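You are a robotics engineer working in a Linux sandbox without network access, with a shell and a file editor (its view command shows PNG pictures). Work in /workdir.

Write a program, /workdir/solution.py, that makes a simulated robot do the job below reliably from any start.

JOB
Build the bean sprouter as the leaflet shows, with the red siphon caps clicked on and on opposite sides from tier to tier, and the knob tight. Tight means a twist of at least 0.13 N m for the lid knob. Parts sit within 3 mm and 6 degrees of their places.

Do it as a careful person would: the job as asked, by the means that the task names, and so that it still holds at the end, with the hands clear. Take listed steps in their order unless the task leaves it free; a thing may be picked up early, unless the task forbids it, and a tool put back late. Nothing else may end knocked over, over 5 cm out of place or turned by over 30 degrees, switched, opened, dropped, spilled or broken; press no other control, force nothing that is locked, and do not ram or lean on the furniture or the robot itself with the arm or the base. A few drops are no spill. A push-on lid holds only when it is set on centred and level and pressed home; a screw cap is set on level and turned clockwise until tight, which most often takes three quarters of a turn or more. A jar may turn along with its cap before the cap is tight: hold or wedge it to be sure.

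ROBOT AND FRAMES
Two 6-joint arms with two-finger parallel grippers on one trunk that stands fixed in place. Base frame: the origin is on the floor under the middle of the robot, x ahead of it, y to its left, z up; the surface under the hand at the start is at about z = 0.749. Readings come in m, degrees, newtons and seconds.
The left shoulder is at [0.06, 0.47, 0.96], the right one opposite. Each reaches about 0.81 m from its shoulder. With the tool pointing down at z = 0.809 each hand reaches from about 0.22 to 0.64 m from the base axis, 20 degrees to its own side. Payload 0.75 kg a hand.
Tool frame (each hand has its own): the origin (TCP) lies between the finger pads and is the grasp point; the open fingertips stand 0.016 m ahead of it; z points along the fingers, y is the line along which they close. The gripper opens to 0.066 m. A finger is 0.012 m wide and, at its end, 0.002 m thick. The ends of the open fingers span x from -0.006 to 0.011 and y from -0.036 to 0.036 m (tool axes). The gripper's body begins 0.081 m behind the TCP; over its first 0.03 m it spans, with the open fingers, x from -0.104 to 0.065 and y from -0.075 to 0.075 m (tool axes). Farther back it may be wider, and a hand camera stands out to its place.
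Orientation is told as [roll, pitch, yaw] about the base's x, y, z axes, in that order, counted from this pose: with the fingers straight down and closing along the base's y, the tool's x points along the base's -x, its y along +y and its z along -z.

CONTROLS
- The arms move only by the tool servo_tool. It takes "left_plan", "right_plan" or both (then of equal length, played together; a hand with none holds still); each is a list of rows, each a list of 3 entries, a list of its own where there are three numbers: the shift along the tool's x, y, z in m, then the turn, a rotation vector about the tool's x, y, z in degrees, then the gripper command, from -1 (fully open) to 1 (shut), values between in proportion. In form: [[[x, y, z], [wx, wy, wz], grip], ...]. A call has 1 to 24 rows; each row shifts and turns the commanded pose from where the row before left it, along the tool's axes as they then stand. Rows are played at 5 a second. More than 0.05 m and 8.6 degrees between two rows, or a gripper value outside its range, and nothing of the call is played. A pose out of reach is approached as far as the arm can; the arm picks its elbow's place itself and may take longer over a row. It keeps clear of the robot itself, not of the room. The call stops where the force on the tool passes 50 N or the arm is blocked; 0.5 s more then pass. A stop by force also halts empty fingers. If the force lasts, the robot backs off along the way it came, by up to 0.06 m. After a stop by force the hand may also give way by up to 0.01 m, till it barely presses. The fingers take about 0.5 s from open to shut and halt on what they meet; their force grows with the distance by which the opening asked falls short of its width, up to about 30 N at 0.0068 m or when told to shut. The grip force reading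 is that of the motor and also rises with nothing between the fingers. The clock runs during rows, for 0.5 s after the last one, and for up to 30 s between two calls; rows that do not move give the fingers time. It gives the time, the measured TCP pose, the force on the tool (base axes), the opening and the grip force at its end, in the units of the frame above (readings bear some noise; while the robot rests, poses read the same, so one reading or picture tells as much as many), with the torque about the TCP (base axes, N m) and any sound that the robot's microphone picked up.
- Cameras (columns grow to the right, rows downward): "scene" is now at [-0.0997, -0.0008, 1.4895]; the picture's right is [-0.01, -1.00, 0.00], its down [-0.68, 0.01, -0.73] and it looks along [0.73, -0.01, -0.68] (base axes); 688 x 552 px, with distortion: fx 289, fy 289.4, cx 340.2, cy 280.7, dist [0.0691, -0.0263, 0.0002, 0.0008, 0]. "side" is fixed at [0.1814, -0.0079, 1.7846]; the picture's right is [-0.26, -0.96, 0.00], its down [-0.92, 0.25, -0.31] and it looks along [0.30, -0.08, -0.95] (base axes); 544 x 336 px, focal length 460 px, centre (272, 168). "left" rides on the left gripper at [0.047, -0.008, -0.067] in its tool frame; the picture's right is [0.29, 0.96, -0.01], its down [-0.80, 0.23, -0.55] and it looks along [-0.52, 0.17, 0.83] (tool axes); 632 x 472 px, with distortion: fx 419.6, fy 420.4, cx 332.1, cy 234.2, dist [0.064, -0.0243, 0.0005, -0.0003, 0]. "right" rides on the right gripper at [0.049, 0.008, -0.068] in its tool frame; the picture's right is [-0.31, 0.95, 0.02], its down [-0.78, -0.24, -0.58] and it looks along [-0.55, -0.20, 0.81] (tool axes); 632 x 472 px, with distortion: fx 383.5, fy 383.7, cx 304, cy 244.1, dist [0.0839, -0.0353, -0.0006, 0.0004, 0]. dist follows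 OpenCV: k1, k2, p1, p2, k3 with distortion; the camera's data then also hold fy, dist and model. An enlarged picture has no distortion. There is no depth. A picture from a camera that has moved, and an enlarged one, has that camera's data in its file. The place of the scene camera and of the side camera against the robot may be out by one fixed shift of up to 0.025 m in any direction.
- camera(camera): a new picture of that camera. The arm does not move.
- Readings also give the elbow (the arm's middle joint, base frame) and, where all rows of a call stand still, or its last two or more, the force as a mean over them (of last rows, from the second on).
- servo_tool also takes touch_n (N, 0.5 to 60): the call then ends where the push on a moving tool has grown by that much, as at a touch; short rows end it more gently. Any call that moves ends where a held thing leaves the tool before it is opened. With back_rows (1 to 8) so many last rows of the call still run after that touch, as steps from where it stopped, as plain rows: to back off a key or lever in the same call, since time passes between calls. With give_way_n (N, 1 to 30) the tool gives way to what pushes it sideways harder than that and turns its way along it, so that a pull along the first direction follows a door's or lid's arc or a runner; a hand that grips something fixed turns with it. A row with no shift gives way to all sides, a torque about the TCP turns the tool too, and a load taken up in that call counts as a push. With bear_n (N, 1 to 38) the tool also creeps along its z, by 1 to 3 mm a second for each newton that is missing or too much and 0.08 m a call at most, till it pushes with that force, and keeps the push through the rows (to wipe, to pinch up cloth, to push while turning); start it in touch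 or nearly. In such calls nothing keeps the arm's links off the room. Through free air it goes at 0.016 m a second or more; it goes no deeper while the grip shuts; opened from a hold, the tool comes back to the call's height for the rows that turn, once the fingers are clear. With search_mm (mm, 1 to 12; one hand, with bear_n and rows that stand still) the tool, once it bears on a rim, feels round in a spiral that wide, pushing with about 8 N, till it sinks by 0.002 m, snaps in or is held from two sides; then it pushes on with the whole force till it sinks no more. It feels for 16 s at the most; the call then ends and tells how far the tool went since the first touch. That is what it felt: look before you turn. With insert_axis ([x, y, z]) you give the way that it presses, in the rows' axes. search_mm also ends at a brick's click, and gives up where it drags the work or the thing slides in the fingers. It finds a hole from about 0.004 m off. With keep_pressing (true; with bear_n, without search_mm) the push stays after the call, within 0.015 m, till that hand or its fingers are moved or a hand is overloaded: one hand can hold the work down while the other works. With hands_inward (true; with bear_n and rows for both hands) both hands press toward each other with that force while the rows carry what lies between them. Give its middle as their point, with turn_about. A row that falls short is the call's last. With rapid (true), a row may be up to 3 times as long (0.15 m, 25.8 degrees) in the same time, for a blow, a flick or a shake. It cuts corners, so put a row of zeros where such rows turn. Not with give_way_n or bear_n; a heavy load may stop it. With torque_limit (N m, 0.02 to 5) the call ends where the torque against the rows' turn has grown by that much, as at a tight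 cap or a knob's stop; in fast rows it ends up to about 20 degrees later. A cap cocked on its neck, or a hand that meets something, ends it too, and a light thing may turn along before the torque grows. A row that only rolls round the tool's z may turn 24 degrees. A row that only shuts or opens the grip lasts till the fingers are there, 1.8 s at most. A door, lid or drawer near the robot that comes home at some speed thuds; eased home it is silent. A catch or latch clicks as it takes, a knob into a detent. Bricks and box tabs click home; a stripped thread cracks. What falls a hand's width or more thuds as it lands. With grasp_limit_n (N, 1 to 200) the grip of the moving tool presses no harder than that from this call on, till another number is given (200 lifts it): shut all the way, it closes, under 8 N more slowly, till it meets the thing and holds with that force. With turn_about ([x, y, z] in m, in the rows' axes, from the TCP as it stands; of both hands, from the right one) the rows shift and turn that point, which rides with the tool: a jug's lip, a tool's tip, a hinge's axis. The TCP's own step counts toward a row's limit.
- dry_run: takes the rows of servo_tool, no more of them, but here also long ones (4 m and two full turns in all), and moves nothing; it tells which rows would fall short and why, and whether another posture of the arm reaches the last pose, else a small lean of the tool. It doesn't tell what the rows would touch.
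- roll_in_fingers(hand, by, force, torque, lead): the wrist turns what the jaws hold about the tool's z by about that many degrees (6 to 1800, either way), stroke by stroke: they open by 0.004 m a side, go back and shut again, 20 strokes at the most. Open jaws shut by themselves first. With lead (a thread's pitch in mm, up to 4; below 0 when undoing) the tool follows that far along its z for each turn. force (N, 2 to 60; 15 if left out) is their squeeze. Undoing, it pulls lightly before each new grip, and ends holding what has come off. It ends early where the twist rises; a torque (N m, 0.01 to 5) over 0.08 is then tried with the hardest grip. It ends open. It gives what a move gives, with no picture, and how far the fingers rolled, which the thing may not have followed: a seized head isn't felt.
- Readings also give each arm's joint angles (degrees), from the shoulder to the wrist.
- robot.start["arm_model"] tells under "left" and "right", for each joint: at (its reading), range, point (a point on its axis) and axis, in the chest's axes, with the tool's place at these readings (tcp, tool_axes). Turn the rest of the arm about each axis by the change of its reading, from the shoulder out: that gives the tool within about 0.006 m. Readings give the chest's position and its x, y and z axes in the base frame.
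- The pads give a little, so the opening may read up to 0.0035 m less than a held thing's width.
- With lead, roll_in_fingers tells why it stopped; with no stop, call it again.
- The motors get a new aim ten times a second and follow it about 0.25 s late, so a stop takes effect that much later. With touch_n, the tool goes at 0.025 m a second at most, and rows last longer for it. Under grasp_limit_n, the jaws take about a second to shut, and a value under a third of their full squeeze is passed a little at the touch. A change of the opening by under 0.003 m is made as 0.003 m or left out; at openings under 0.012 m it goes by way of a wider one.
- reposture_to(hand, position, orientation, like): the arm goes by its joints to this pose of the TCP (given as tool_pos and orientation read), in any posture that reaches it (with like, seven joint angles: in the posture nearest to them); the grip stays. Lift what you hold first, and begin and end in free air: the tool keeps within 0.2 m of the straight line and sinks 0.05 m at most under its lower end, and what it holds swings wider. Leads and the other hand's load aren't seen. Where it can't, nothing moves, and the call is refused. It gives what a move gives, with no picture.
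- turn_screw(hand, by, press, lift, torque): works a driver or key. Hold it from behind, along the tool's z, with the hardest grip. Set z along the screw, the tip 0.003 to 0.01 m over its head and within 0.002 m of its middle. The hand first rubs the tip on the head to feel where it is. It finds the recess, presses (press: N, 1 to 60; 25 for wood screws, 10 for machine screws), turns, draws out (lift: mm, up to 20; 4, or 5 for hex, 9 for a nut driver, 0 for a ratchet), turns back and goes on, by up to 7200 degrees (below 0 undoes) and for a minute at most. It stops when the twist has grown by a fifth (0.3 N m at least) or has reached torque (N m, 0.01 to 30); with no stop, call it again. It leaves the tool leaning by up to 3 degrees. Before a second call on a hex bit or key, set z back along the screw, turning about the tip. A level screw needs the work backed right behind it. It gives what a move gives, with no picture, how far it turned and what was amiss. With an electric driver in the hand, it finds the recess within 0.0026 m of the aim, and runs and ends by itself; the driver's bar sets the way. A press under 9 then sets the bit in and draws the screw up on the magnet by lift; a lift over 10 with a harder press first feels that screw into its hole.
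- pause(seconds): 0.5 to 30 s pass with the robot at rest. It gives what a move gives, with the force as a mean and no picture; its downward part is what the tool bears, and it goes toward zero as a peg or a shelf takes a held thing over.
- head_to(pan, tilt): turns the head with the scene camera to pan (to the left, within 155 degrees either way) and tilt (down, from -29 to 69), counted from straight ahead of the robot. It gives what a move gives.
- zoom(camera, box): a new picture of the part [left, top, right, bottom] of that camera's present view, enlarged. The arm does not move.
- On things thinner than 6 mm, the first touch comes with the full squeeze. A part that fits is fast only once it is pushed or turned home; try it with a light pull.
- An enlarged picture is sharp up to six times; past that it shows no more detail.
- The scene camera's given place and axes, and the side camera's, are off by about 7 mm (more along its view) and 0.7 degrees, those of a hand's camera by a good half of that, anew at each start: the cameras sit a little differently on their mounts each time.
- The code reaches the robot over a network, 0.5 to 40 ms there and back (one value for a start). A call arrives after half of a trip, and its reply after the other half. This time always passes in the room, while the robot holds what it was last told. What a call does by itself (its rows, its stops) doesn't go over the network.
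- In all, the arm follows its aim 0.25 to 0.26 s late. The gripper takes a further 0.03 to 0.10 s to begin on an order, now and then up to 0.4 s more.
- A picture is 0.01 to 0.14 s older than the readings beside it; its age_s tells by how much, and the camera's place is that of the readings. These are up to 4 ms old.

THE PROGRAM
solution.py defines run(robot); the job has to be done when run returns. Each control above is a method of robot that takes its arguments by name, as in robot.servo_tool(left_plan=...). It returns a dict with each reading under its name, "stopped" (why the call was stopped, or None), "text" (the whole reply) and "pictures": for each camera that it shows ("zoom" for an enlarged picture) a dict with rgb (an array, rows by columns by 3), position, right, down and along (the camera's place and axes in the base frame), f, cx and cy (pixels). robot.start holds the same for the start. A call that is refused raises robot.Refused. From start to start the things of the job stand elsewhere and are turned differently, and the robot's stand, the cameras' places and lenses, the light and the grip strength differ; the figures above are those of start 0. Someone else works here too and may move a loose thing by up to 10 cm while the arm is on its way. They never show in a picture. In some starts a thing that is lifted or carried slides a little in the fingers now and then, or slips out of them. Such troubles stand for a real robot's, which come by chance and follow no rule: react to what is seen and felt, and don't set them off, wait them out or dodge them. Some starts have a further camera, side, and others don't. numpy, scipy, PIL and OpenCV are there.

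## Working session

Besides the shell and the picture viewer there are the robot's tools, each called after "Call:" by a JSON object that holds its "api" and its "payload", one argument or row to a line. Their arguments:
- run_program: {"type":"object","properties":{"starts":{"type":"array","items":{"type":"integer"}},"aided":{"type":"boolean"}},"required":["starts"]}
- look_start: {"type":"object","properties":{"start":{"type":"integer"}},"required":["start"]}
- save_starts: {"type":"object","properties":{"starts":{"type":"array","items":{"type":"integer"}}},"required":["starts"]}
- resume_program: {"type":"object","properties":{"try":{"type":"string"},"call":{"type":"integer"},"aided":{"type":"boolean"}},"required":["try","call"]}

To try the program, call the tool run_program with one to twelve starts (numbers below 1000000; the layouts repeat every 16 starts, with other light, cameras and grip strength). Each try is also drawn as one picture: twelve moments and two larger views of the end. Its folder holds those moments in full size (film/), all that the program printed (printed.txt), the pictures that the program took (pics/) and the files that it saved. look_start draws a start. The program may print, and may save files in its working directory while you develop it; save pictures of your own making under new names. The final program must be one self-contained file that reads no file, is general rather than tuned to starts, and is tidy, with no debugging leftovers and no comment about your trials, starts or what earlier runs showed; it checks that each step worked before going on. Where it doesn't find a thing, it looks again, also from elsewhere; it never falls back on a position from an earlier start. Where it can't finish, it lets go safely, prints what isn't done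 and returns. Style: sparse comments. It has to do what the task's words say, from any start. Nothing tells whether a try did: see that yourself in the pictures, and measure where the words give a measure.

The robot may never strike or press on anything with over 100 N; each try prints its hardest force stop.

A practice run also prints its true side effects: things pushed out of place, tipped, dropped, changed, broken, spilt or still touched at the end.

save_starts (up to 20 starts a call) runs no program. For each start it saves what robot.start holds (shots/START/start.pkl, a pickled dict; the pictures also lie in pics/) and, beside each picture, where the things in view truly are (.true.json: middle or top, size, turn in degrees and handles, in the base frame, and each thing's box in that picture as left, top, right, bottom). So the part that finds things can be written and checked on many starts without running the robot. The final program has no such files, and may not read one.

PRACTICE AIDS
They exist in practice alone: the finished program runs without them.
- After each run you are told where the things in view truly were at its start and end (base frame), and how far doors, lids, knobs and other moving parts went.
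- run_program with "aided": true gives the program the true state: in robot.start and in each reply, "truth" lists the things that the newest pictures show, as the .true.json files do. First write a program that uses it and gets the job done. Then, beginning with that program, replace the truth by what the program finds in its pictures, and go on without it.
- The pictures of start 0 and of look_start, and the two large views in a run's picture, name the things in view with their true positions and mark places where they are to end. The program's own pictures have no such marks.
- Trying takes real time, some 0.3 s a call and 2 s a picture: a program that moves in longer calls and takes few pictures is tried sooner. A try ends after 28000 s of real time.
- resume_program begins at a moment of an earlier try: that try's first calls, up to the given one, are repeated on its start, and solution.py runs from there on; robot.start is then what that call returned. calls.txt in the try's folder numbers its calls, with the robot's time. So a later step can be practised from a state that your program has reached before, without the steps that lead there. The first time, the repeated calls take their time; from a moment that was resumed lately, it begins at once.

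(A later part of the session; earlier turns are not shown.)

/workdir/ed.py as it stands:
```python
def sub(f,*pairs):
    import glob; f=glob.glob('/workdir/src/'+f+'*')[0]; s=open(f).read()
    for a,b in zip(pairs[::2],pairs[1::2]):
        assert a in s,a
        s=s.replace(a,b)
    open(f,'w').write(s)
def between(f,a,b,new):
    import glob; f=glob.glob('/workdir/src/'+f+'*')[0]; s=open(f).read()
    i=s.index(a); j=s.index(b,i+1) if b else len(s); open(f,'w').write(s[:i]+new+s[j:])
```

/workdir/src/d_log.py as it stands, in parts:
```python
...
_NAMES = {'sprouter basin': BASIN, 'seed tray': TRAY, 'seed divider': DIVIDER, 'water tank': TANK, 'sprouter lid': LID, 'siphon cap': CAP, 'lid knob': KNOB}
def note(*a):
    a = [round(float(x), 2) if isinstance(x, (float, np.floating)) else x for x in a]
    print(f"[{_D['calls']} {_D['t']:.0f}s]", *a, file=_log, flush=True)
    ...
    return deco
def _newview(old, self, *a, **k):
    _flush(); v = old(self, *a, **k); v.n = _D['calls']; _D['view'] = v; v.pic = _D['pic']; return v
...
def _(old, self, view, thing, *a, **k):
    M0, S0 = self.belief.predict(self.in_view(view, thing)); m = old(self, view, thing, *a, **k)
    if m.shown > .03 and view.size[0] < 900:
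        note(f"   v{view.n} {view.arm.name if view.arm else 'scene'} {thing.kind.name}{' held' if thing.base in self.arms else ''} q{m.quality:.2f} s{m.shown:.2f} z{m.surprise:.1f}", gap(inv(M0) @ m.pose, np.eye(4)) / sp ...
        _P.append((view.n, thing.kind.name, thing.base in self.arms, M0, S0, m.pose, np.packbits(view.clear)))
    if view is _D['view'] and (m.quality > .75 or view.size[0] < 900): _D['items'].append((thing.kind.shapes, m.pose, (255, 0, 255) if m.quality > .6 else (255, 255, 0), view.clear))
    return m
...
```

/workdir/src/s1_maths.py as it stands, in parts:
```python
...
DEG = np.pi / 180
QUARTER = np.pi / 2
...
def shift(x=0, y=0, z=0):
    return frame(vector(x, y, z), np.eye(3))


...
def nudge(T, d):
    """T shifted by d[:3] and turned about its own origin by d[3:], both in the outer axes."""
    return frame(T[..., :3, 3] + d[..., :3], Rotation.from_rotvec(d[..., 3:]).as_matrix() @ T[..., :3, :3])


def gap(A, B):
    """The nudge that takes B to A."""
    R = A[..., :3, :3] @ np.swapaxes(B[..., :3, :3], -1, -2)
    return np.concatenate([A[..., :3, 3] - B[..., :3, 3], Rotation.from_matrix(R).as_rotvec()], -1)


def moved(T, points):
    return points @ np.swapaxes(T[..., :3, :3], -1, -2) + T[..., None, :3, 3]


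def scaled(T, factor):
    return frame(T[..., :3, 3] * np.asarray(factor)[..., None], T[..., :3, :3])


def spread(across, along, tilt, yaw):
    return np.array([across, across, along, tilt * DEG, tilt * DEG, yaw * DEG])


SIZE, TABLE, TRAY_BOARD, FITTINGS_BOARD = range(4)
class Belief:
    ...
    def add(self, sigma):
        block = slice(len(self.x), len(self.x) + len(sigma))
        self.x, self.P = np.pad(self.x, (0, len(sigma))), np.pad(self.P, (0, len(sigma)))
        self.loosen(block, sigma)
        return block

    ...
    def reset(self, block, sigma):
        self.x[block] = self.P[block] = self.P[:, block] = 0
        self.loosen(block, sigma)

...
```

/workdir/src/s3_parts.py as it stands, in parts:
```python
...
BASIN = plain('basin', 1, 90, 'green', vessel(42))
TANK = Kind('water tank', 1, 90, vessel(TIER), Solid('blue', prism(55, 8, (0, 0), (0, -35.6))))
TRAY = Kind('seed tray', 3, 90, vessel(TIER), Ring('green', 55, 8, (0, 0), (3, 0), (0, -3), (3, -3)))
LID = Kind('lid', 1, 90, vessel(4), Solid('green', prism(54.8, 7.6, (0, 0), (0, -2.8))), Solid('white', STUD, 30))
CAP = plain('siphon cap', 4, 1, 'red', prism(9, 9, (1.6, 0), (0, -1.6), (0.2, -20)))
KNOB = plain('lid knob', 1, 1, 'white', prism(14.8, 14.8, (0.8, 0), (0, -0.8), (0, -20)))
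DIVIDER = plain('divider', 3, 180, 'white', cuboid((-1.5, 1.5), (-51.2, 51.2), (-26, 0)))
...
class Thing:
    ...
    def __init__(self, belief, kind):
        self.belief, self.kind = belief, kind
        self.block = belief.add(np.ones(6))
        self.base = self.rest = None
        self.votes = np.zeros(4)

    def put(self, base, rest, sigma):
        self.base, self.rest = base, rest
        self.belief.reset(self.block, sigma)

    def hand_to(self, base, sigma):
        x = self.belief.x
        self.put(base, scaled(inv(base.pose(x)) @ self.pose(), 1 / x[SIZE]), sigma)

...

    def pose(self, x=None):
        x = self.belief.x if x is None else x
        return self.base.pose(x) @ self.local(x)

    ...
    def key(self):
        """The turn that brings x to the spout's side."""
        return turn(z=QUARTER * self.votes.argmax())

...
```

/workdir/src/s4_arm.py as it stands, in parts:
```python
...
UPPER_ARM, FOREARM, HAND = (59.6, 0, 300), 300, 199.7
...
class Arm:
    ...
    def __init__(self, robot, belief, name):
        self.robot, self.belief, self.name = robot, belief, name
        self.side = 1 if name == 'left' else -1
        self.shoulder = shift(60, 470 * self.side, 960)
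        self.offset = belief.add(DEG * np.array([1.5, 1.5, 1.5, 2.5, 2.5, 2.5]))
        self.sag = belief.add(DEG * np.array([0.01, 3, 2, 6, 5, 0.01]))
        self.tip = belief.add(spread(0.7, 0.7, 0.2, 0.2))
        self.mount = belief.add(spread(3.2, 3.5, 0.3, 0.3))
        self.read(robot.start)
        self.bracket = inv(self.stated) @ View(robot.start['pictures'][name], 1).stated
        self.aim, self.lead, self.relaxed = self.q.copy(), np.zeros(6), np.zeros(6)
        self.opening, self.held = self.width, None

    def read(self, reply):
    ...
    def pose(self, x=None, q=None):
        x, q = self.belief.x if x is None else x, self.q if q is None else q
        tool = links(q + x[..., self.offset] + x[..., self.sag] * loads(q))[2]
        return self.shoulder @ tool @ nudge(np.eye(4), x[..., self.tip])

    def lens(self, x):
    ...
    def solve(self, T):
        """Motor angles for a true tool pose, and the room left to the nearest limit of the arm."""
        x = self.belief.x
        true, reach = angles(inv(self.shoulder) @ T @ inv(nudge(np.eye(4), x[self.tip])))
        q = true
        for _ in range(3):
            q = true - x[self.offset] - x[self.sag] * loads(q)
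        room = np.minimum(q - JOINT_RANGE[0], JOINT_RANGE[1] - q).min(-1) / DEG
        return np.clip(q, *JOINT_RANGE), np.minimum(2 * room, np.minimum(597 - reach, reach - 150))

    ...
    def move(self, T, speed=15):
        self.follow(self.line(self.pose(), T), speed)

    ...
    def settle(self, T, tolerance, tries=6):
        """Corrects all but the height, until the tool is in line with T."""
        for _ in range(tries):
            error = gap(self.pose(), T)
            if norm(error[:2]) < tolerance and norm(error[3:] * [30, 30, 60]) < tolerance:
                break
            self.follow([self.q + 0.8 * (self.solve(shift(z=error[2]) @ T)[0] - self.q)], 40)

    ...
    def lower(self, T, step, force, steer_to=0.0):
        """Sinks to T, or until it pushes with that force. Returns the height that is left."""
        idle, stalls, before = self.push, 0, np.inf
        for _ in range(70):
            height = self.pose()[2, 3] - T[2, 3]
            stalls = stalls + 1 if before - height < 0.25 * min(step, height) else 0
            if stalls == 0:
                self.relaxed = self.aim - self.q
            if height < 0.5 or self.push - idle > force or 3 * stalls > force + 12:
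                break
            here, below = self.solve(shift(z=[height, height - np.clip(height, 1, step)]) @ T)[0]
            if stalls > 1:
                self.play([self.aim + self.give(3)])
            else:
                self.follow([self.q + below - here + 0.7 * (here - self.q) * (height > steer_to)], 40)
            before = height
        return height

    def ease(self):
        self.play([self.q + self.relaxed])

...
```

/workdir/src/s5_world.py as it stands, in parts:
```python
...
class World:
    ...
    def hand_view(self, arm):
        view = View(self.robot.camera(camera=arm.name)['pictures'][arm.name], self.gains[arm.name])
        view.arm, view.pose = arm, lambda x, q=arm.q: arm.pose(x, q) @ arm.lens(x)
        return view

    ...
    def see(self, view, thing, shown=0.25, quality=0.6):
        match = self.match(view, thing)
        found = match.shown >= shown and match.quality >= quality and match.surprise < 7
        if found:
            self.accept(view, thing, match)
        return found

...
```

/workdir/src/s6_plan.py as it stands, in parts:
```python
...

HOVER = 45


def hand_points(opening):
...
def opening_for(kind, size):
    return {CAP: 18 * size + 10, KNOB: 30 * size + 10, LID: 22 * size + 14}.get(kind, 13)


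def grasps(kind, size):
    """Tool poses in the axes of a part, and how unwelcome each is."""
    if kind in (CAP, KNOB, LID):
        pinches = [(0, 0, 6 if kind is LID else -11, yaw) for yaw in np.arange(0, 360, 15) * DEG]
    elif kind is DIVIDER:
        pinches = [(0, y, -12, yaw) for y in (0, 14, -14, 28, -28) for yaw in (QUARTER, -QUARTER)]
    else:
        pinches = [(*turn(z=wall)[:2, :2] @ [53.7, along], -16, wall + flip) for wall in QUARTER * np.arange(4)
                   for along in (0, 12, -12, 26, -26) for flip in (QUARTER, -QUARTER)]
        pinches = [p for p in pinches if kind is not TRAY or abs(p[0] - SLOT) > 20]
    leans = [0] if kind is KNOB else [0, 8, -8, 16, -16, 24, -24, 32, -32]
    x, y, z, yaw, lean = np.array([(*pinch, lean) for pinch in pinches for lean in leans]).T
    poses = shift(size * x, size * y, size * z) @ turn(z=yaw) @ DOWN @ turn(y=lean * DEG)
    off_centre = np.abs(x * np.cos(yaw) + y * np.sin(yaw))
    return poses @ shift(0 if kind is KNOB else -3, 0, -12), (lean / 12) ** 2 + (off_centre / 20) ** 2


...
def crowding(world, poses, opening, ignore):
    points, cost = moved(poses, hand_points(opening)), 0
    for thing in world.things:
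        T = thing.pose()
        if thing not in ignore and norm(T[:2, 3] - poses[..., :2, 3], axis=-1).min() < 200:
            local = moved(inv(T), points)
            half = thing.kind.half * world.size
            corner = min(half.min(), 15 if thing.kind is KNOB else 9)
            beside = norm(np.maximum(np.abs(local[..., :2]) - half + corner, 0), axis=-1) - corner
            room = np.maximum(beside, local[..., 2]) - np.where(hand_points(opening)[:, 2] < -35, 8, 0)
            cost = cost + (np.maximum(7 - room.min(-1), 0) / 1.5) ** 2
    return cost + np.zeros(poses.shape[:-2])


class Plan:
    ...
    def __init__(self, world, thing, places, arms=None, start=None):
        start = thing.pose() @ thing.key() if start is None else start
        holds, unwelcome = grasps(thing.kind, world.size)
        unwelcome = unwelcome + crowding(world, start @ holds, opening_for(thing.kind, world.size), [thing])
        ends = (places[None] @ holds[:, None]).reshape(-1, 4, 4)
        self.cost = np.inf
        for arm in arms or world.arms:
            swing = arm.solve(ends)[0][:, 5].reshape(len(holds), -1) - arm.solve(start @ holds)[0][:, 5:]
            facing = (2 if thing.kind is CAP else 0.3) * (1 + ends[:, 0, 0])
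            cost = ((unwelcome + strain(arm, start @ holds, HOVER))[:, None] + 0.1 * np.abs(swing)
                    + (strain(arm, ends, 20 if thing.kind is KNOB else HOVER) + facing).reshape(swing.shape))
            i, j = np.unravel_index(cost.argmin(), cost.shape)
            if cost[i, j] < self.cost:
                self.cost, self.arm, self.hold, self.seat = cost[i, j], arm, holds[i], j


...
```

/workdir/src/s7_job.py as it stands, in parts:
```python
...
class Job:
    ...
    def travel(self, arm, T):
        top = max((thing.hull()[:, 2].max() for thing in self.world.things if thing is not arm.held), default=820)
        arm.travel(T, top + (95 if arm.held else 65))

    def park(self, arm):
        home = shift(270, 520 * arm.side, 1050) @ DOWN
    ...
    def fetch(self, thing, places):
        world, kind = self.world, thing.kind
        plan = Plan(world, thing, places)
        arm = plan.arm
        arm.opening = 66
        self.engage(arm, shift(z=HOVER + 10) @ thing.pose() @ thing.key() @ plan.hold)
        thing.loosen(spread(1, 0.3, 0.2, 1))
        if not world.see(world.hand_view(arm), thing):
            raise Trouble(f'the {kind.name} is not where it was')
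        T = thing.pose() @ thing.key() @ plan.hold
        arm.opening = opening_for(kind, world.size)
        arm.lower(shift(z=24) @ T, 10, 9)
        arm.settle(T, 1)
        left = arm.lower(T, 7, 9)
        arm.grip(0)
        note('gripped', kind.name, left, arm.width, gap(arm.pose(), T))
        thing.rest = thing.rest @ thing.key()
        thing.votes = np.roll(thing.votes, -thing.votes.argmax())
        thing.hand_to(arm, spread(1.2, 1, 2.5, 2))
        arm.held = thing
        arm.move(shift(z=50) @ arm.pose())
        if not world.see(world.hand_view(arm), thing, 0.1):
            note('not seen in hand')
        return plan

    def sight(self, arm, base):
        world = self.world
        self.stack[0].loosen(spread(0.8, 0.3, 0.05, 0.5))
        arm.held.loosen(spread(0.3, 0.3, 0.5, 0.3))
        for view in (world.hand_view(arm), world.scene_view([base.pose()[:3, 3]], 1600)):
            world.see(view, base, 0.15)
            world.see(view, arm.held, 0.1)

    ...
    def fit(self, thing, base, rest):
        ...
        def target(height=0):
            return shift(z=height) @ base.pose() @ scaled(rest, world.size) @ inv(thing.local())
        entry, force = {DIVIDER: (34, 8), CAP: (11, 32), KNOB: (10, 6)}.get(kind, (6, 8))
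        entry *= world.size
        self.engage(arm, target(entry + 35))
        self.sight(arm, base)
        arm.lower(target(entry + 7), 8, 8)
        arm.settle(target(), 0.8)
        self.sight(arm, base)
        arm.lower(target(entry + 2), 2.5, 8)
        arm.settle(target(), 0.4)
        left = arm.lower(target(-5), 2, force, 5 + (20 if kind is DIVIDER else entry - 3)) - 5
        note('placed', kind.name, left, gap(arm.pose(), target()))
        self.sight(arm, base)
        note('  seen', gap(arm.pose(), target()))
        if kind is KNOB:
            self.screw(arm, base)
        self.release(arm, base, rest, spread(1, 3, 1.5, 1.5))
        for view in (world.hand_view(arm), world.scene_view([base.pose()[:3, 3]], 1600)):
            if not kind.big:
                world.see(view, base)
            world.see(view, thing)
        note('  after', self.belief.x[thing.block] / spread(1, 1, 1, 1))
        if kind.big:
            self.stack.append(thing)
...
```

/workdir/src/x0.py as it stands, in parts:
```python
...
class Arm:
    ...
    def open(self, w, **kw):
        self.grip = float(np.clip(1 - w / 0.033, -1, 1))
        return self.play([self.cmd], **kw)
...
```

View /workdir/pics/m.png

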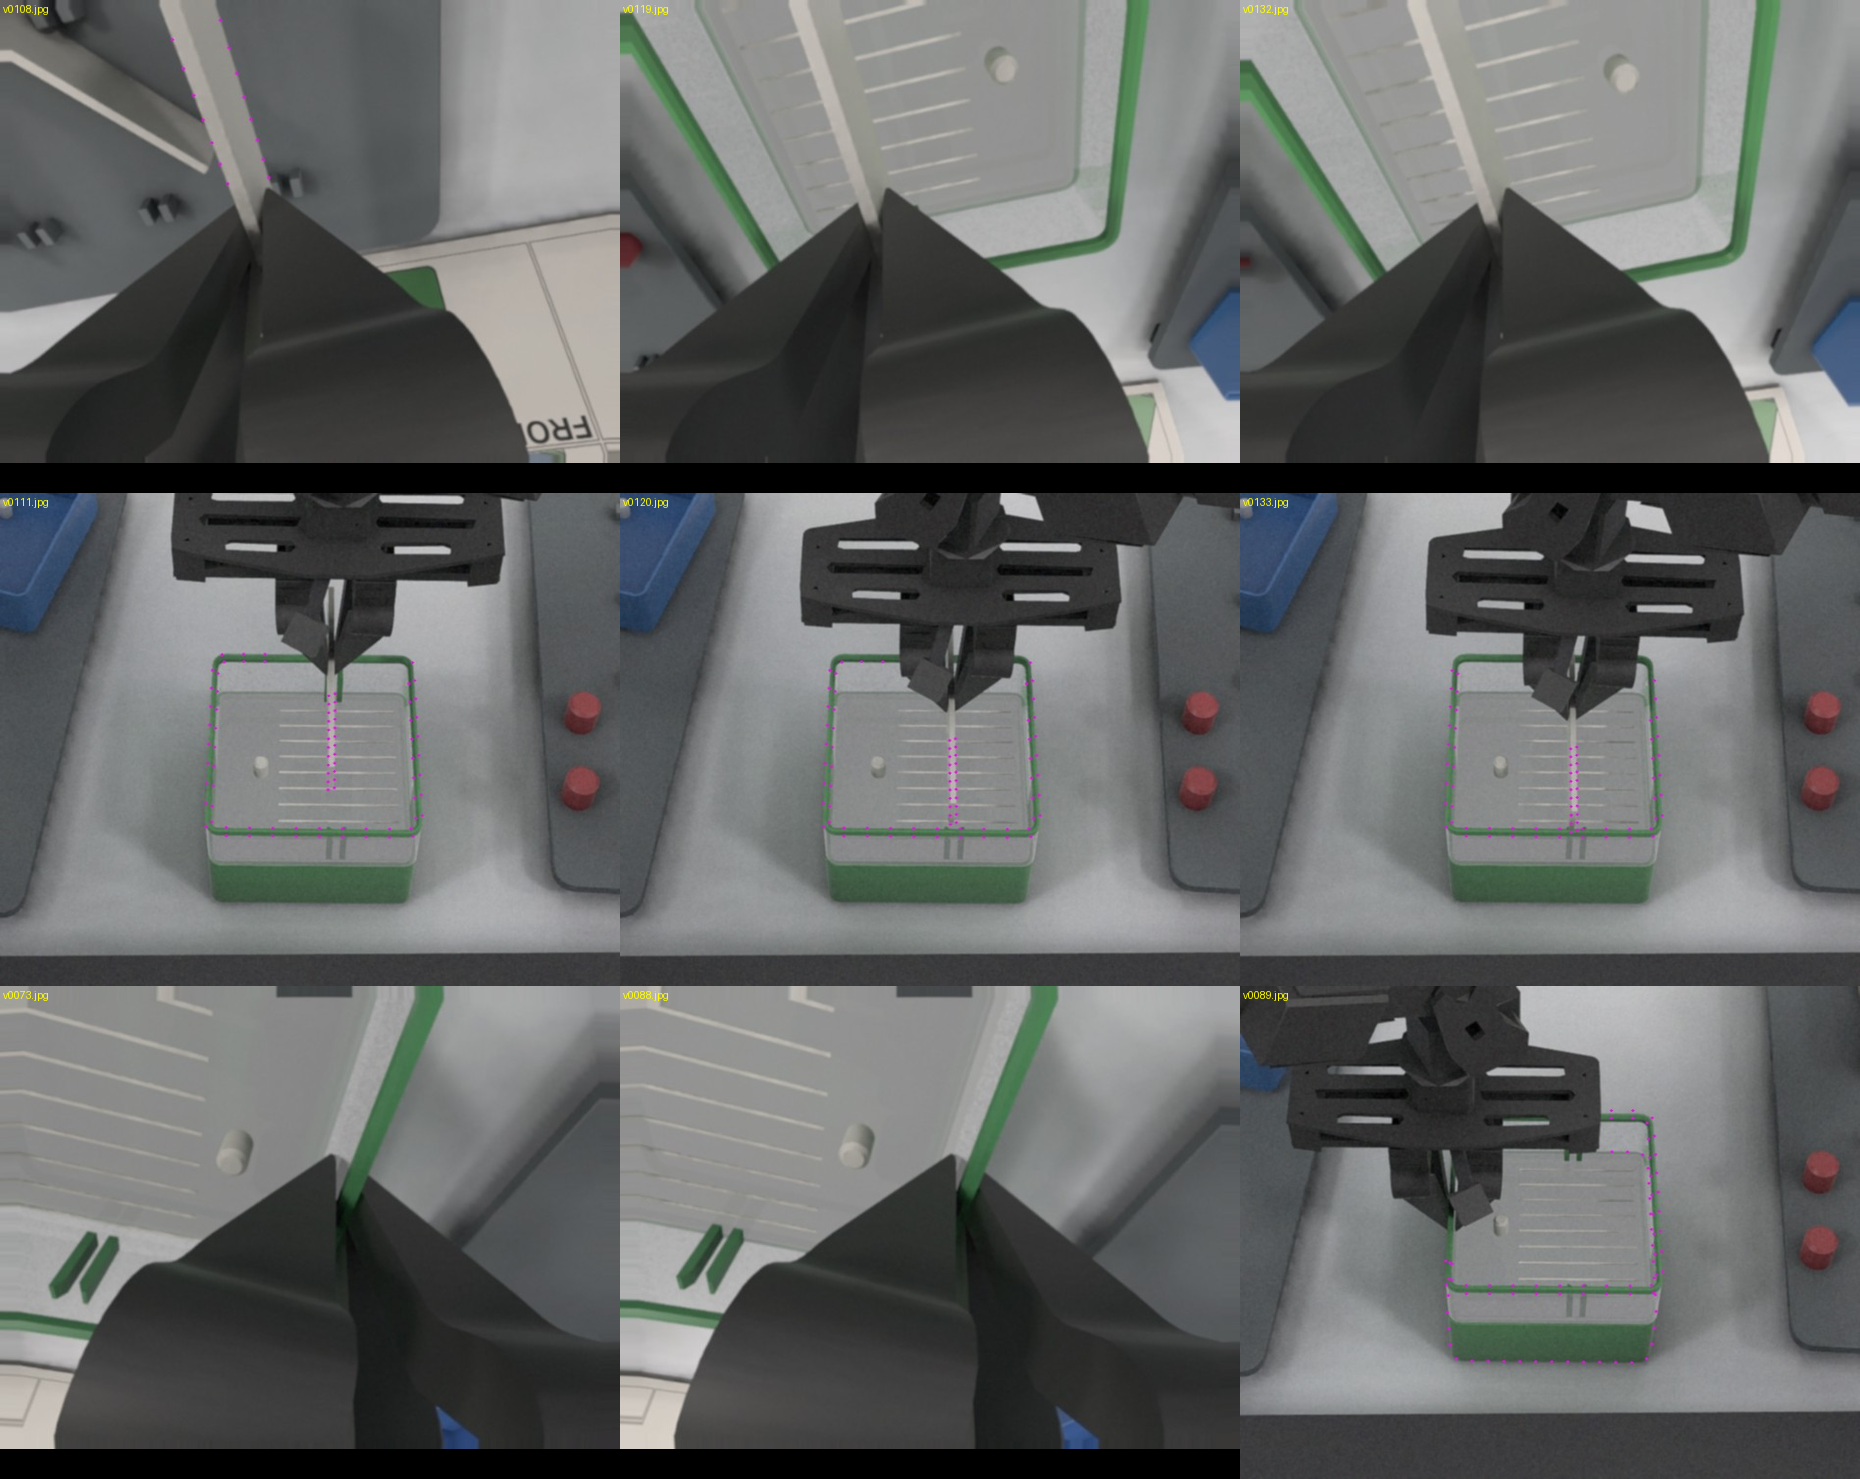

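```bash
cd /workdir && ls runs/012_start18/pics | sed -n '30,75p' | tr '\n' ' '; python - <<'E'
import cv2,numpy as np,glob,json
def L(n):
    f=glob.glob(f'runs/012_start18/v{n:04d}.jpg')[0]; return cv2.imread(f)
ims=[L(n) for n in (74,89,94,120,133,138)]
out=[cv2.resize(im[290:470,215:480],None,fx=2.4,fy=2.4,interpolation=cv2.INTER_CUBIC) for im in ims]
cv2.imwrite('pics/m.png',np.vstack([np.hstack(out[:3]),np.hstack(out[3:])]))
E
```

```text
027_right.png 030_right.json 030_right.png 032_right.json 032_right.png 035_right.json 035_right.png 047_right.json 047_right.png 062_right.json 062_right.png 066_left.json 066_left.png 078_left.json 078_left.png 081_left.json 081_left.png 082_zoom.json 082_zoom.png 087_left.json 087_left.png 088_zoom.json 088_zoom.png 104_left.json 104_left.png 105_zoom.json 105_zoom.png 110_left.json 110_left.png 111_zoom.json 111_zoom.png 115_right.json 115_right.png 127_right.json 127_right.png 129_right.json 129_right.png 130_zoom.json 130_zoom.png 139_right.json 139_right.png 140_zoom.json 140_zoom.png 153_right.json 153_right.png 154_zoom.json 
```

View /workdir/pics/m.png

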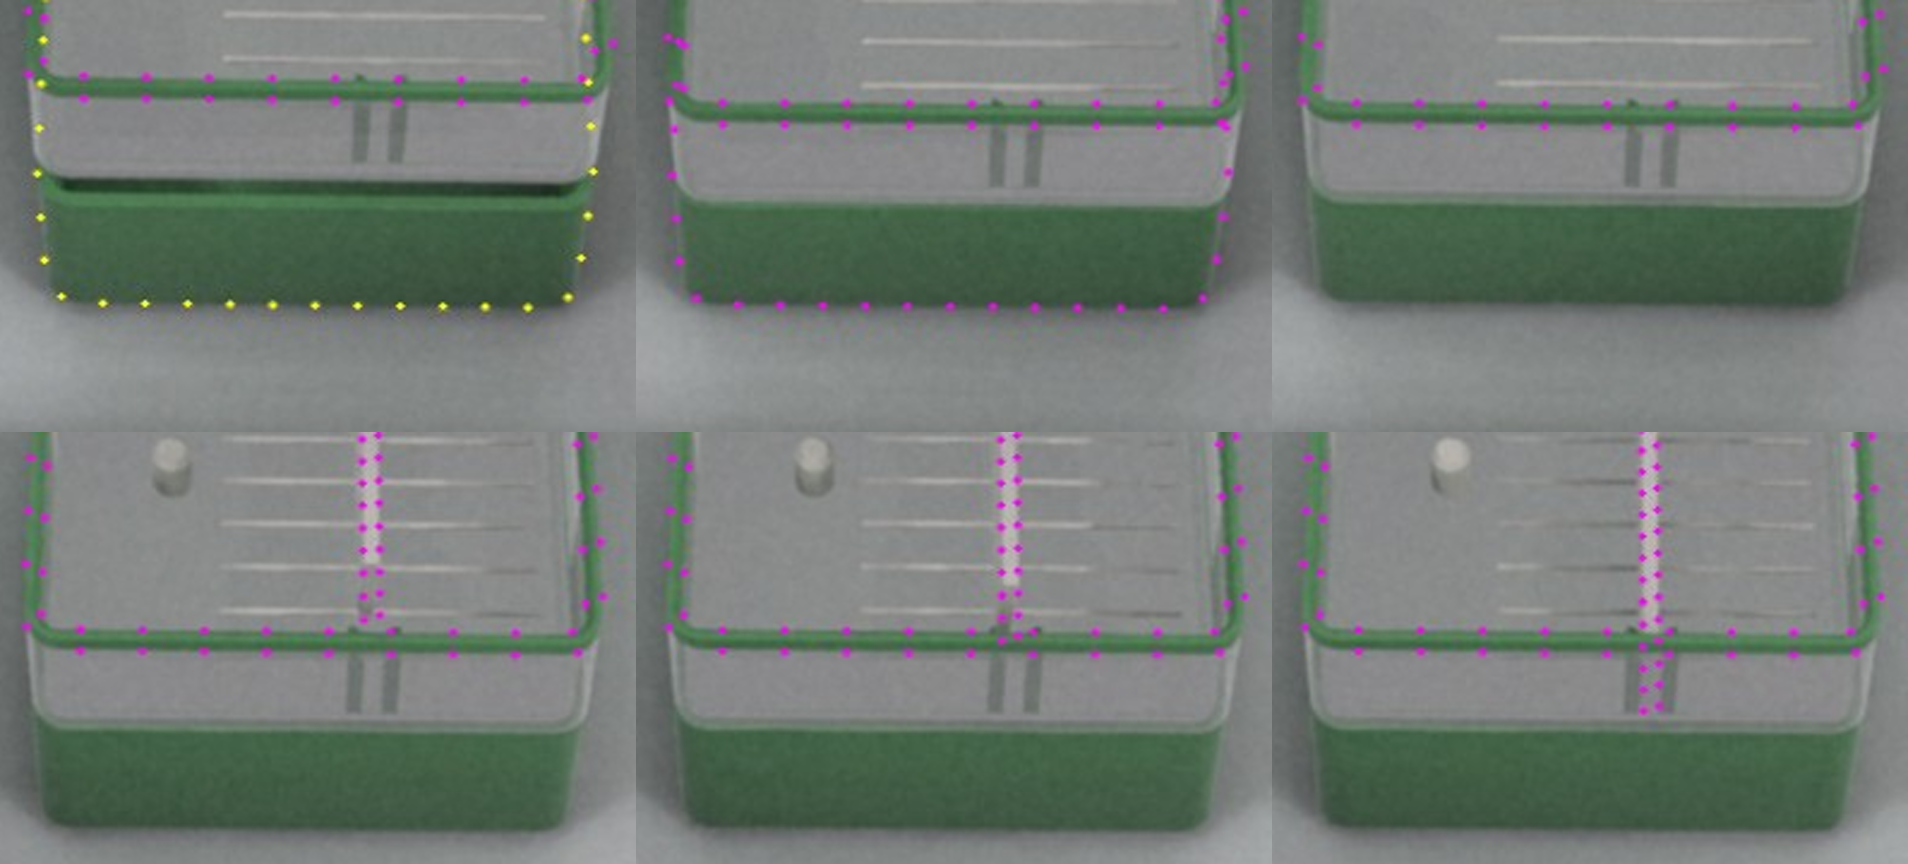

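```bash
cd /workdir && cat ed.py mk.sh && cat > /tmp/e.py <<'E'
exec(open('ed.py').read())
between('s3','    def put(self, base, rest, sigma):','    def pose(self, x=None):\n        x = self.belief.x if x is None else x\n        return self.base','''    def put(self, base, rest, sigma, pivot=None):
        self.base, self.rest, self.pivot = base, rest, rest if pivot is None else pivot
        self.belief.reset(self.block, sigma)

    def loosen(self, sigma):
        self.belief.loosen(self.block, sigma)

    def local(self, x=None):
        x = self.belief.x if x is None else x
        return scaled(nudge(self.pivot, x[..., self.block]) @ inv(self.pivot) @ self.rest, x[..., SIZE])

''')
sub('s3','self.base = self.rest = None','self.base = self.rest = self.pivot = None')
sub('s4',"        self.read(robot.start)\n","        self.drift = belief.add(spread(0.1, 0.1, 0.01, 0.01))\n        self.read(robot.start)\n")
sub('s4',"        return self.shoulder @ tool @ nudge(np.eye(4), x[..., self.tip])\n","        return self.shoulder @ tool @ self.flex(x)\n\n    def flex(self, x):\n        return nudge(shift(z=-HAND), x[..., self.drift]) @ nudge(shift(z=HAND), x[..., self.tip])\n")
sub('s4',"inv(nudge(np.eye(4), x[self.tip]))","inv(self.flex(x))")
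sub('s6',"for y in (0, 14, -14, 28, -28) for yaw in (QUARTER, -QUARTER)]","for y, yaw in ((-16, QUARTER), (-28, QUARTER), (16, -QUARTER), (28, -QUARTER))]")
sub('s6',"            room = np.maximum(beside","            if thing.kind in (TRAY, TANK, BASIN):\n                beside = np.maximum(beside, -3 - beside)\n            room = np.maximum(beside")
sub('s6',"        self.cost = np.inf\n","""        cramped = (2 if thing.kind is CAP else 0.3) * (1 + ends[:, 0, 0])
        if thing.kind is CAP:
            cramped += crowding(world, ends, opening_for(CAP, world.size), [t for t in world.things if norm(t.pose()[:3, 3] - places[0, :3, 3]) > 45])
        self.cost = np.inf
""")
sub('s6',"            facing = (2 if thing.kind is CAP else 0.3) * (1 + ends[:, 0, 0])\n","")
sub('s6',"+ facing)","+ cramped)")
sub('s7',"        arm.travel(T, top + (95 if arm.held else 65))\n","        arm.travel(T, top + (95 if arm.held else 65))\n        self.belief.reset(arm.drift, spread(0.6, 0.6, 0.15, 0.15))\n")
sub('s7',"        thing.rest = thing.rest @ thing.key()\n        thing.votes = np.roll(thing.votes, -thing.votes.argmax())\n        thing.hand_to(arm, spread(1.2, 1, 2.5, 2))\n",
"""        off = gap(inv(arm.pose()) @ T @ PINCH, PINCH) * [1, 0, 1, 0, 1, kind is LID]
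        thing.put(arm, scaled(nudge(PINCH, off) @ inv(plan.hold @ PINCH), 1 / world.size), np.array([1, 0.4, 1.5, 1.5 * DEG, 1.5 * DEG, 0.7 * DEG]), PINCH)
        thing.votes = np.roll(thing.votes, -thing.votes.argmax())
""")
sub('s7',"        if not world.see(world.hand_view(arm), thing, 0.1):\n            note('not seen in hand')\n","        if not world.see(world.hand_view(arm), thing, 0.05):\n            note('not seen in hand')\n")
sub('s7',"arm.held.loosen(spread(0.3, 0.3, 0.5, 0.3))","arm.held.loosen(np.array([0.5, 0.05, 0.5, 0.2 * DEG, 1 * DEG, 0.1 * DEG]))")
sub('s7',"self.stack[0].loosen(spread(0.8, 0.3, 0.05, 0.5))","self.stack[0].loosen(spread(0.5, 0.01, 0.01, 0.4))")
sub('s7',"world.see(view, arm.held, 0.1)","world.see(view, arm.held, 0.05)")
sub('s6',"HOVER = 45\n","HOVER = 45\nPINCH = shift(3, 0, 10)\n")
between('s7',"        arm.lower(target(entry + 2), 2.5, 8)","        if kind is KNOB:\n            self.screw","""        for attempt in range(4):
            arm.lower(target(entry + 2), 2.5, 8)
            arm.settle(target(), 0.6)
            left = arm.lower(target(-7), 2, force, 7 + (20 if kind is DIVIDER else entry - 3)) - 7
            note('placed', kind.name, left, gap(arm.pose(), target()))
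            self.sight(arm, base)
            note('  seen', gap(arm.pose(), target()))
            if kind is not DIVIDER or left < 8:
                break
            arm.ease()
            arm.move(target(entry + 5))
""")
sub('s4',"idle, stalls, before = self.push, 0, np.inf","idle, stalls, before = max(self.push, 2), 0, np.inf")
s=open('src/d_log.py').read()
s=s.replace("_P.append((view.n, thing.kind.name, thing.base in self.arms, M0, S0, m.pose, np.packbits(view.clear)))",
"""_P.append((view.n, thing.kind.name, thing.base in self.arms, M0, S0, m.pose, m.quality, thing.block.start, view.arm and view.arm.name, [a.q for a in self.arms], np.packbits(view.clear)))""")
s=s.replace("gap(inv(M0) @ m.pose, np.eye(4)) / spread(1, 1, 1, 1))","gap(inv(M0) @ m.pose, np.eye(4)) / spread(1, 1, 1, 1), _vs_truth(self, thing))")
s=s.replace("def _newview","""def _vs_truth(world, thing):
    b = thing.kind.body; c = moved(thing.pose(), np.array([[0, 0, 5.5 if thing.kind is LID else b[:, 2].min() / 2]]) * world.size)[0]
    ts = [t for t in _D['truth'] if _NAMES.get(t['name']) is thing.kind]
    if not ts: return ''
    t = min(ts, key=lambda t: norm(1000 * np.array(t['centre']) - c))
    yaw = np.arctan2(thing.pose()[1, 0], thing.pose()[0, 0]) / DEG
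    return f"true-est {np.round(1000 * np.array(t['centre']) - c, 1)} yaw {(t['yaw'] - yaw + 45) % 90 - 45:.1f} tilt {t['tilt']}/{np.arccos(min(1, thing.pose()[2, 2])) / DEG:.1f} z {t.get('foot_top_z')}"
def _newview""")
open('src/d_log.py','w').write(s)
E
python /tmp/e.py && ./mk.sh log && python - <<'E'
exec(open('lib.py').read())
h,c=grasps(DIVIDER,1)
for T in h[::9]: print(moved(inv(T),np.array([[0,51.,0],[0,-51,0]])).round())
E
```

```text
def sub(f,*pairs):
    import glob; f=glob.glob('/workdir/src/'+f+'*')[0]; s=open(f).read()
    for a,b in zip(pairs[::2],pairs[1::2]):
        assert a in s,a
        s=s.replace(a,b)
    open(f,'w').write(s)
def between(f,a,b,new):
    import glob; f=glob.glob('/workdir/src/'+f+'*')[0]; s=open(f).read()
    i=s.index(a); j=s.index(b,i+1) if b else len(s); open(f,'w').write(s[:i]+new+s[j:])
#!/bin/bash
cd /workdir; cat src/s[0-9]_*.py > solution.py; for f in "$@"; do cat src/d_$f.py >> solution.py; done; python3 -c "compile(open('solution.py').read(),'s','exec')"; wc -l solution.py
1164 solution.py
[[-64.   0.   0.]
 [ 38.  -0.   0.]]
[[-76.   0.   0.]
 [ 26.  -0.   0.]]
[[ 38.   0.   0.]
 [-64.  -0.   0.]]
[[ 26.   0.   0.]
 [-76.  -0.   0.]]
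```

Call:
{"api": "run_program", "payload": {
  "starts": [18,33,35,36],
  "aided": true
}}

```text
start 18: the program ran to its end; ended at 781 s after 719 calls; force stops 0; side effects: none; picture: runs/013_start18/film.png
truly, at the start (base frame, m): sprouter basin middle [0.426, -0.062, 0.765], turned 164.0 degrees; seed tray middle [0.333, 0.175, 0.783], turned 70.0 degrees; seed divider middle [0.475, -0.224, 0.775], turned 86.0 degrees; seed tray middle [0.477, 0.322, 0.783], turned 158.0 degrees; seed divider middle [0.447, -0.279, 0.775], turned -52.0 degrees; seed tray middle [0.325, 0.323, 0.783], turned 98.0 degrees; seed divider middle [0.456, -0.353, 0.775], turned 89.0 degrees; water tank middle [0.485, 0.185, 0.783], turned -18.0 degrees; sprouter lid middle [0.326, -0.364, 0.778], turned 75.0 degrees; siphon cap middle [0.302, -0.17, 0.772], turned -86.0 degrees; siphon cap middle [0.288, -0.255, 0.772], turned -53.0 degrees; siphon cap middle [0.352, -0.178, 0.772], turned 95.0 degrees; siphon cap middle [0.37, -0.222, 0.772], turned -52.0 degrees; lid knob middle [0.46, -0.402, 0.772], turned 78.0 degrees; fittings board middle [0.395, -0.3, 0.756], turned -94.0 degrees; seed tray board middle [0.409, 0.248, 0.751], turned -97.0 degrees
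truly, at the end (base frame, m): sprouter basin middle [0.303, -0.019, 0.765], turned -180.0 degrees; seed tray middle [0.304, -0.019, 0.805], turned 90.0 degrees; seed divider middle [0.304, -0.031, 0.805], turned 90.0 degrees; seed tray middle [0.304, -0.019, 0.841], turned -90.0 degrees; seed divider middle [0.305, -0.007, 0.841], turned -90.0 degrees; seed tray middle [0.304, -0.019, 0.877], turned 90.0 degrees; seed divider middle [0.304, -0.031, 0.877], turned 90.0 degrees; water tank middle [0.303, -0.019, 0.914], turned -90.0 degrees; sprouter lid middle [0.303, -0.019, 0.944], turned 90.0 degrees; siphon cap middle [0.303, -0.047, 0.911], turned -73.0 degrees; siphon cap middle [0.385, -0.239, 0.772], turned -51.0 degrees; siphon cap middle [0.304, -0.047, 0.838], turned 110.0 degrees; siphon cap middle [0.304, 0.01, 0.802], turned -23.0 degrees; lid knob middle [0.303, -0.019, 0.962], turned -67.0 degrees; kitchen scale tare button middle [0.332, 0.543, 0.76], slid to -0.0 (shut 0.0, open 0.002); kitchen scale middle [0.42, 0.594, 0.75], turned -92.0 degrees
truly, parts that move: kitchen scale tare button slides from 0 (shut) to 2 (open) mm: -0 at the start, -0 to -0 on the way, -0 at the end

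start 33: the program ran to its end; ended at 721 s after 708 calls; force stops 0; side effects: none; picture: runs/013_start33/film.png
truly, at the start (base frame, m): sprouter basin middle [0.448, -0.24, 0.77], turned 1.0 degrees; seed tray middle [0.418, 0.076, 0.789], turned -33.0 degrees; seed divider middle [0.512, -0.352, 0.779], turned -94.0 degrees; seed tray middle [0.43, 0.224, 0.789], turned -61.0 degrees; seed divider middle [0.527, -0.397, 0.779], turned 76.0 degrees; seed tray middle [0.596, 0.183, 0.789], turned -34.0 degrees; seed divider middle [0.509, -0.449, 0.779], turned 77.0 degrees; water tank middle [0.583, 0.03, 0.789], turned -104.0 degrees; sprouter lid middle [0.418, -0.5, 0.782], turned 159.0 degrees; siphon cap middle [0.324, -0.363, 0.777], turned -21.0 degrees; siphon cap middle [0.363, -0.391, 0.777], turned 33.0 degrees; siphon cap middle [0.387, -0.356, 0.777], turned 151.0 degrees; siphon cap middle [0.411, -0.393, 0.777], turned -73.0 degrees; lid knob middle [0.496, -0.532, 0.777], turned -26.0 degrees; fittings board middle [0.458, -0.45, 0.762], turned -84.0 degrees; seed tray board middle [0.511, 0.134, 0.759], turned -98.0 degrees
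truly, at the end (base frame, m): sprouter basin middle [0.353, -0.075, 0.77], turned 0.0 degrees; seed tray middle [0.352, -0.073, 0.874], turned 90.0 degrees; seed divider middle [0.353, -0.062, 0.84], turned -90.0 degrees; seed tray middle [0.353, -0.074, 0.807], turned 90.0 degrees; seed divider middle [0.352, -0.084, 0.874], turned 90.0 degrees; seed tray middle [0.353, -0.074, 0.84], turned -90.0 degrees; seed divider middle [0.352, -0.085, 0.807], turned 90.0 degrees; water tank middle [0.352, -0.073, 0.907], turned -90.0 degrees; sprouter lid middle [0.351, -0.074, 0.936], turned 180.0 degrees; siphon cap middle [0.352, -0.047, 0.871], turned 27.0 degrees; siphon cap middle [0.353, -0.1, 0.837], turned 61.0 degrees; siphon cap middle [0.353, -0.048, 0.804], turned -163.0 degrees; siphon cap middle [0.352, -0.099, 0.904], turned -30.0 degrees; lid knob middle [0.351, -0.074, 0.951], turned 132.0 degrees; kitchen scale tare button middle [0.437, 0.459, 0.767], slid to -0.0 (shut 0.0, open 0.002); kitchen scale middle [0.527, 0.507, 0.757], turned -94.0 degrees
truly, parts that move: kitchen scale tare button slides from 0 (shut) to 2 (open) mm: -0 at the start, -0 to -0 on the way, -0 at the end

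start 35: the program ran to its end; ended at 717 s after 683 calls; force stops 0; side effects: none; picture: runs/013_start35/film.png
truly, at the start (base frame, m): sprouter basin middle [0.507, -0.047, 0.764], turned -14.0 degrees; seed tray middle [0.531, 0.324, 0.782], turned 38.0 degrees; seed divider middle [0.514, -0.258, 0.773], turned 103.0 degrees; seed tray middle [0.377, 0.33, 0.782], turned 169.0 degrees; seed divider middle [0.503, -0.302, 0.773], turned 116.0 degrees; seed tray middle [0.499, 0.175, 0.782], turned 76.0 degrees; seed divider middle [0.493, -0.335, 0.773], turned 99.0 degrees; water tank middle [0.369, 0.197, 0.782], turned -9.0 degrees; sprouter lid middle [0.328, -0.394, 0.775], turned -86.0 degrees; siphon cap middle [0.346, -0.21, 0.77], turned -83.0 degrees; siphon cap middle [0.311, -0.289, 0.77], turned 73.0 degrees; siphon cap middle [0.384, -0.205, 0.77], turned -58.0 degrees; siphon cap middle [0.385, -0.256, 0.77], turned -119.0 degrees; lid knob middle [0.475, -0.433, 0.77], turned -171.0 degrees; fittings board middle [0.425, -0.331, 0.755], turned -95.0 degrees; seed tray board middle [0.447, 0.265, 0.751], turned -98.0 degrees
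truly, at the end (base frame, m): sprouter basin middle [0.316, -0.028, 0.764], turned 1.0 degrees; seed tray middle [0.317, -0.028, 0.835], turned -90.0 degrees; seed divider middle [0.317, -0.017, 0.835], turned 90.0 degrees; seed tray middle [0.318, -0.028, 0.87], turned 90.0 degrees; seed divider middle [0.317, -0.04, 0.87], turned 90.0 degrees; seed tray middle [0.317, -0.028, 0.801], turned 90.0 degrees; seed divider middle [0.317, -0.04, 0.801], turned -90.0 degrees; water tank middle [0.318, -0.029, 0.904], turned -91.0 degrees; sprouter lid middle [0.318, -0.029, 0.933], turned -1.0 degrees; siphon cap middle [0.318, -0.055, 0.901], turned -74.0 degrees; siphon cap middle [0.318, -0.001, 0.867], turned 103.0 degrees; siphon cap middle [0.316, -0.001, 0.798], turned -44.0 degrees; siphon cap middle [0.317, -0.055, 0.832], turned -89.0 degrees; lid knob middle [0.318, -0.029, 0.949], turned -71.0 degrees; kitchen scale tare button middle [0.37, 0.549, 0.76], slid to -0.0 (shut 0.0, open 0.002); kitchen scale middle [0.458, 0.601, 0.75], turned -92.0 degrees
truly, parts that move: kitchen scale tare button slides from 0 (shut) to 2 (open) mm: -0 at the start, -0 to -0 on the way, -0 at the end

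start 36: the program ran to its end; ended at 135 s after 102 calls; force stops 0; side effects: none; picture: runs/013_start36/film.png
truly, at the start (base frame, m): sprouter basin middle [0.505, -0.048, 0.774], turned -168.0 degrees; seed tray middle [0.39, 0.106, 0.791], turned 87.0 degrees; seed divider middle [0.531, -0.341, 0.784], turned -67.0 degrees; seed tray middle [0.374, 0.268, 0.791], turned 18.0 degrees; seed divider middle [0.555, -0.391, 0.784], turned -48.0 degrees; seed tray middle [0.513, 0.293, 0.791], turned -87.0 degrees; seed divider middle [0.548, -0.457, 0.784], turned 95.0 degrees; water tank middle [0.529, 0.125, 0.791], turned 3.0 degrees; sprouter lid middle [0.413, -0.494, 0.787], turned 134.0 degrees; siphon cap middle [0.36, -0.342, 0.781], turned -126.0 degrees; siphon cap middle [0.336, -0.367, 0.781], turned -38.0 degrees; siphon cap middle [0.419, -0.304, 0.781], turned 131.0 degrees; siphon cap middle [0.418, -0.353, 0.781], turned -59.0 degrees; lid knob middle [0.521, -0.526, 0.781], turned 77.0 degrees; seed tray board middle [0.459, 0.201, 0.759], turned -84.0 degrees; fittings board middle [0.478, -0.427, 0.764], turned -86.0 degrees
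truly, at the end (base frame, m): sprouter basin middle [0.34, -0.066, 0.774], turned -91.0 degrees; seed tray middle [0.39, 0.106, 0.791], turned 87.0 degrees; seed divider middle [0.531, -0.341, 0.784], turned -67.0 degrees; seed tray middle [0.34, -0.066, 0.815], turned 180.0 degrees; seed divider middle [0.555, -0.391, 0.784], turned -48.0 degrees; seed tray middle [0.513, 0.293, 0.791], turned -87.0 degrees; seed divider middle [0.548, -0.457, 0.784], turned 95.0 degrees; water tank middle [0.529, 0.125, 0.791], turned 3.0 degrees; sprouter lid middle [0.413, -0.494, 0.787], turned 134.0 degrees; siphon cap middle [0.36, -0.342, 0.781], turned -126.0 degrees; siphon cap middle [0.336, -0.367, 0.781], turned -38.0 degrees; siphon cap middle [0.419, -0.304, 0.781], turned 131.0 degrees; siphon cap middle [0.418, -0.353, 0.781], turned -59.0 degrees; lid knob middle [0.521, -0.526, 0.781], turned 77.0 degrees; seed tray board middle [0.459, 0.201, 0.759], turned -84.0 degrees; kitchen scale tare button middle [0.369, 0.493, 0.767], slid to -0.0 (shut 0.0, open 0.002)
truly, parts that move: kitchen scale tare button slides from 0 (shut) to 2 (open) mm: -0 at the start, -0 to -0 on the way, -0 at the end
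the divider is not where it was
```

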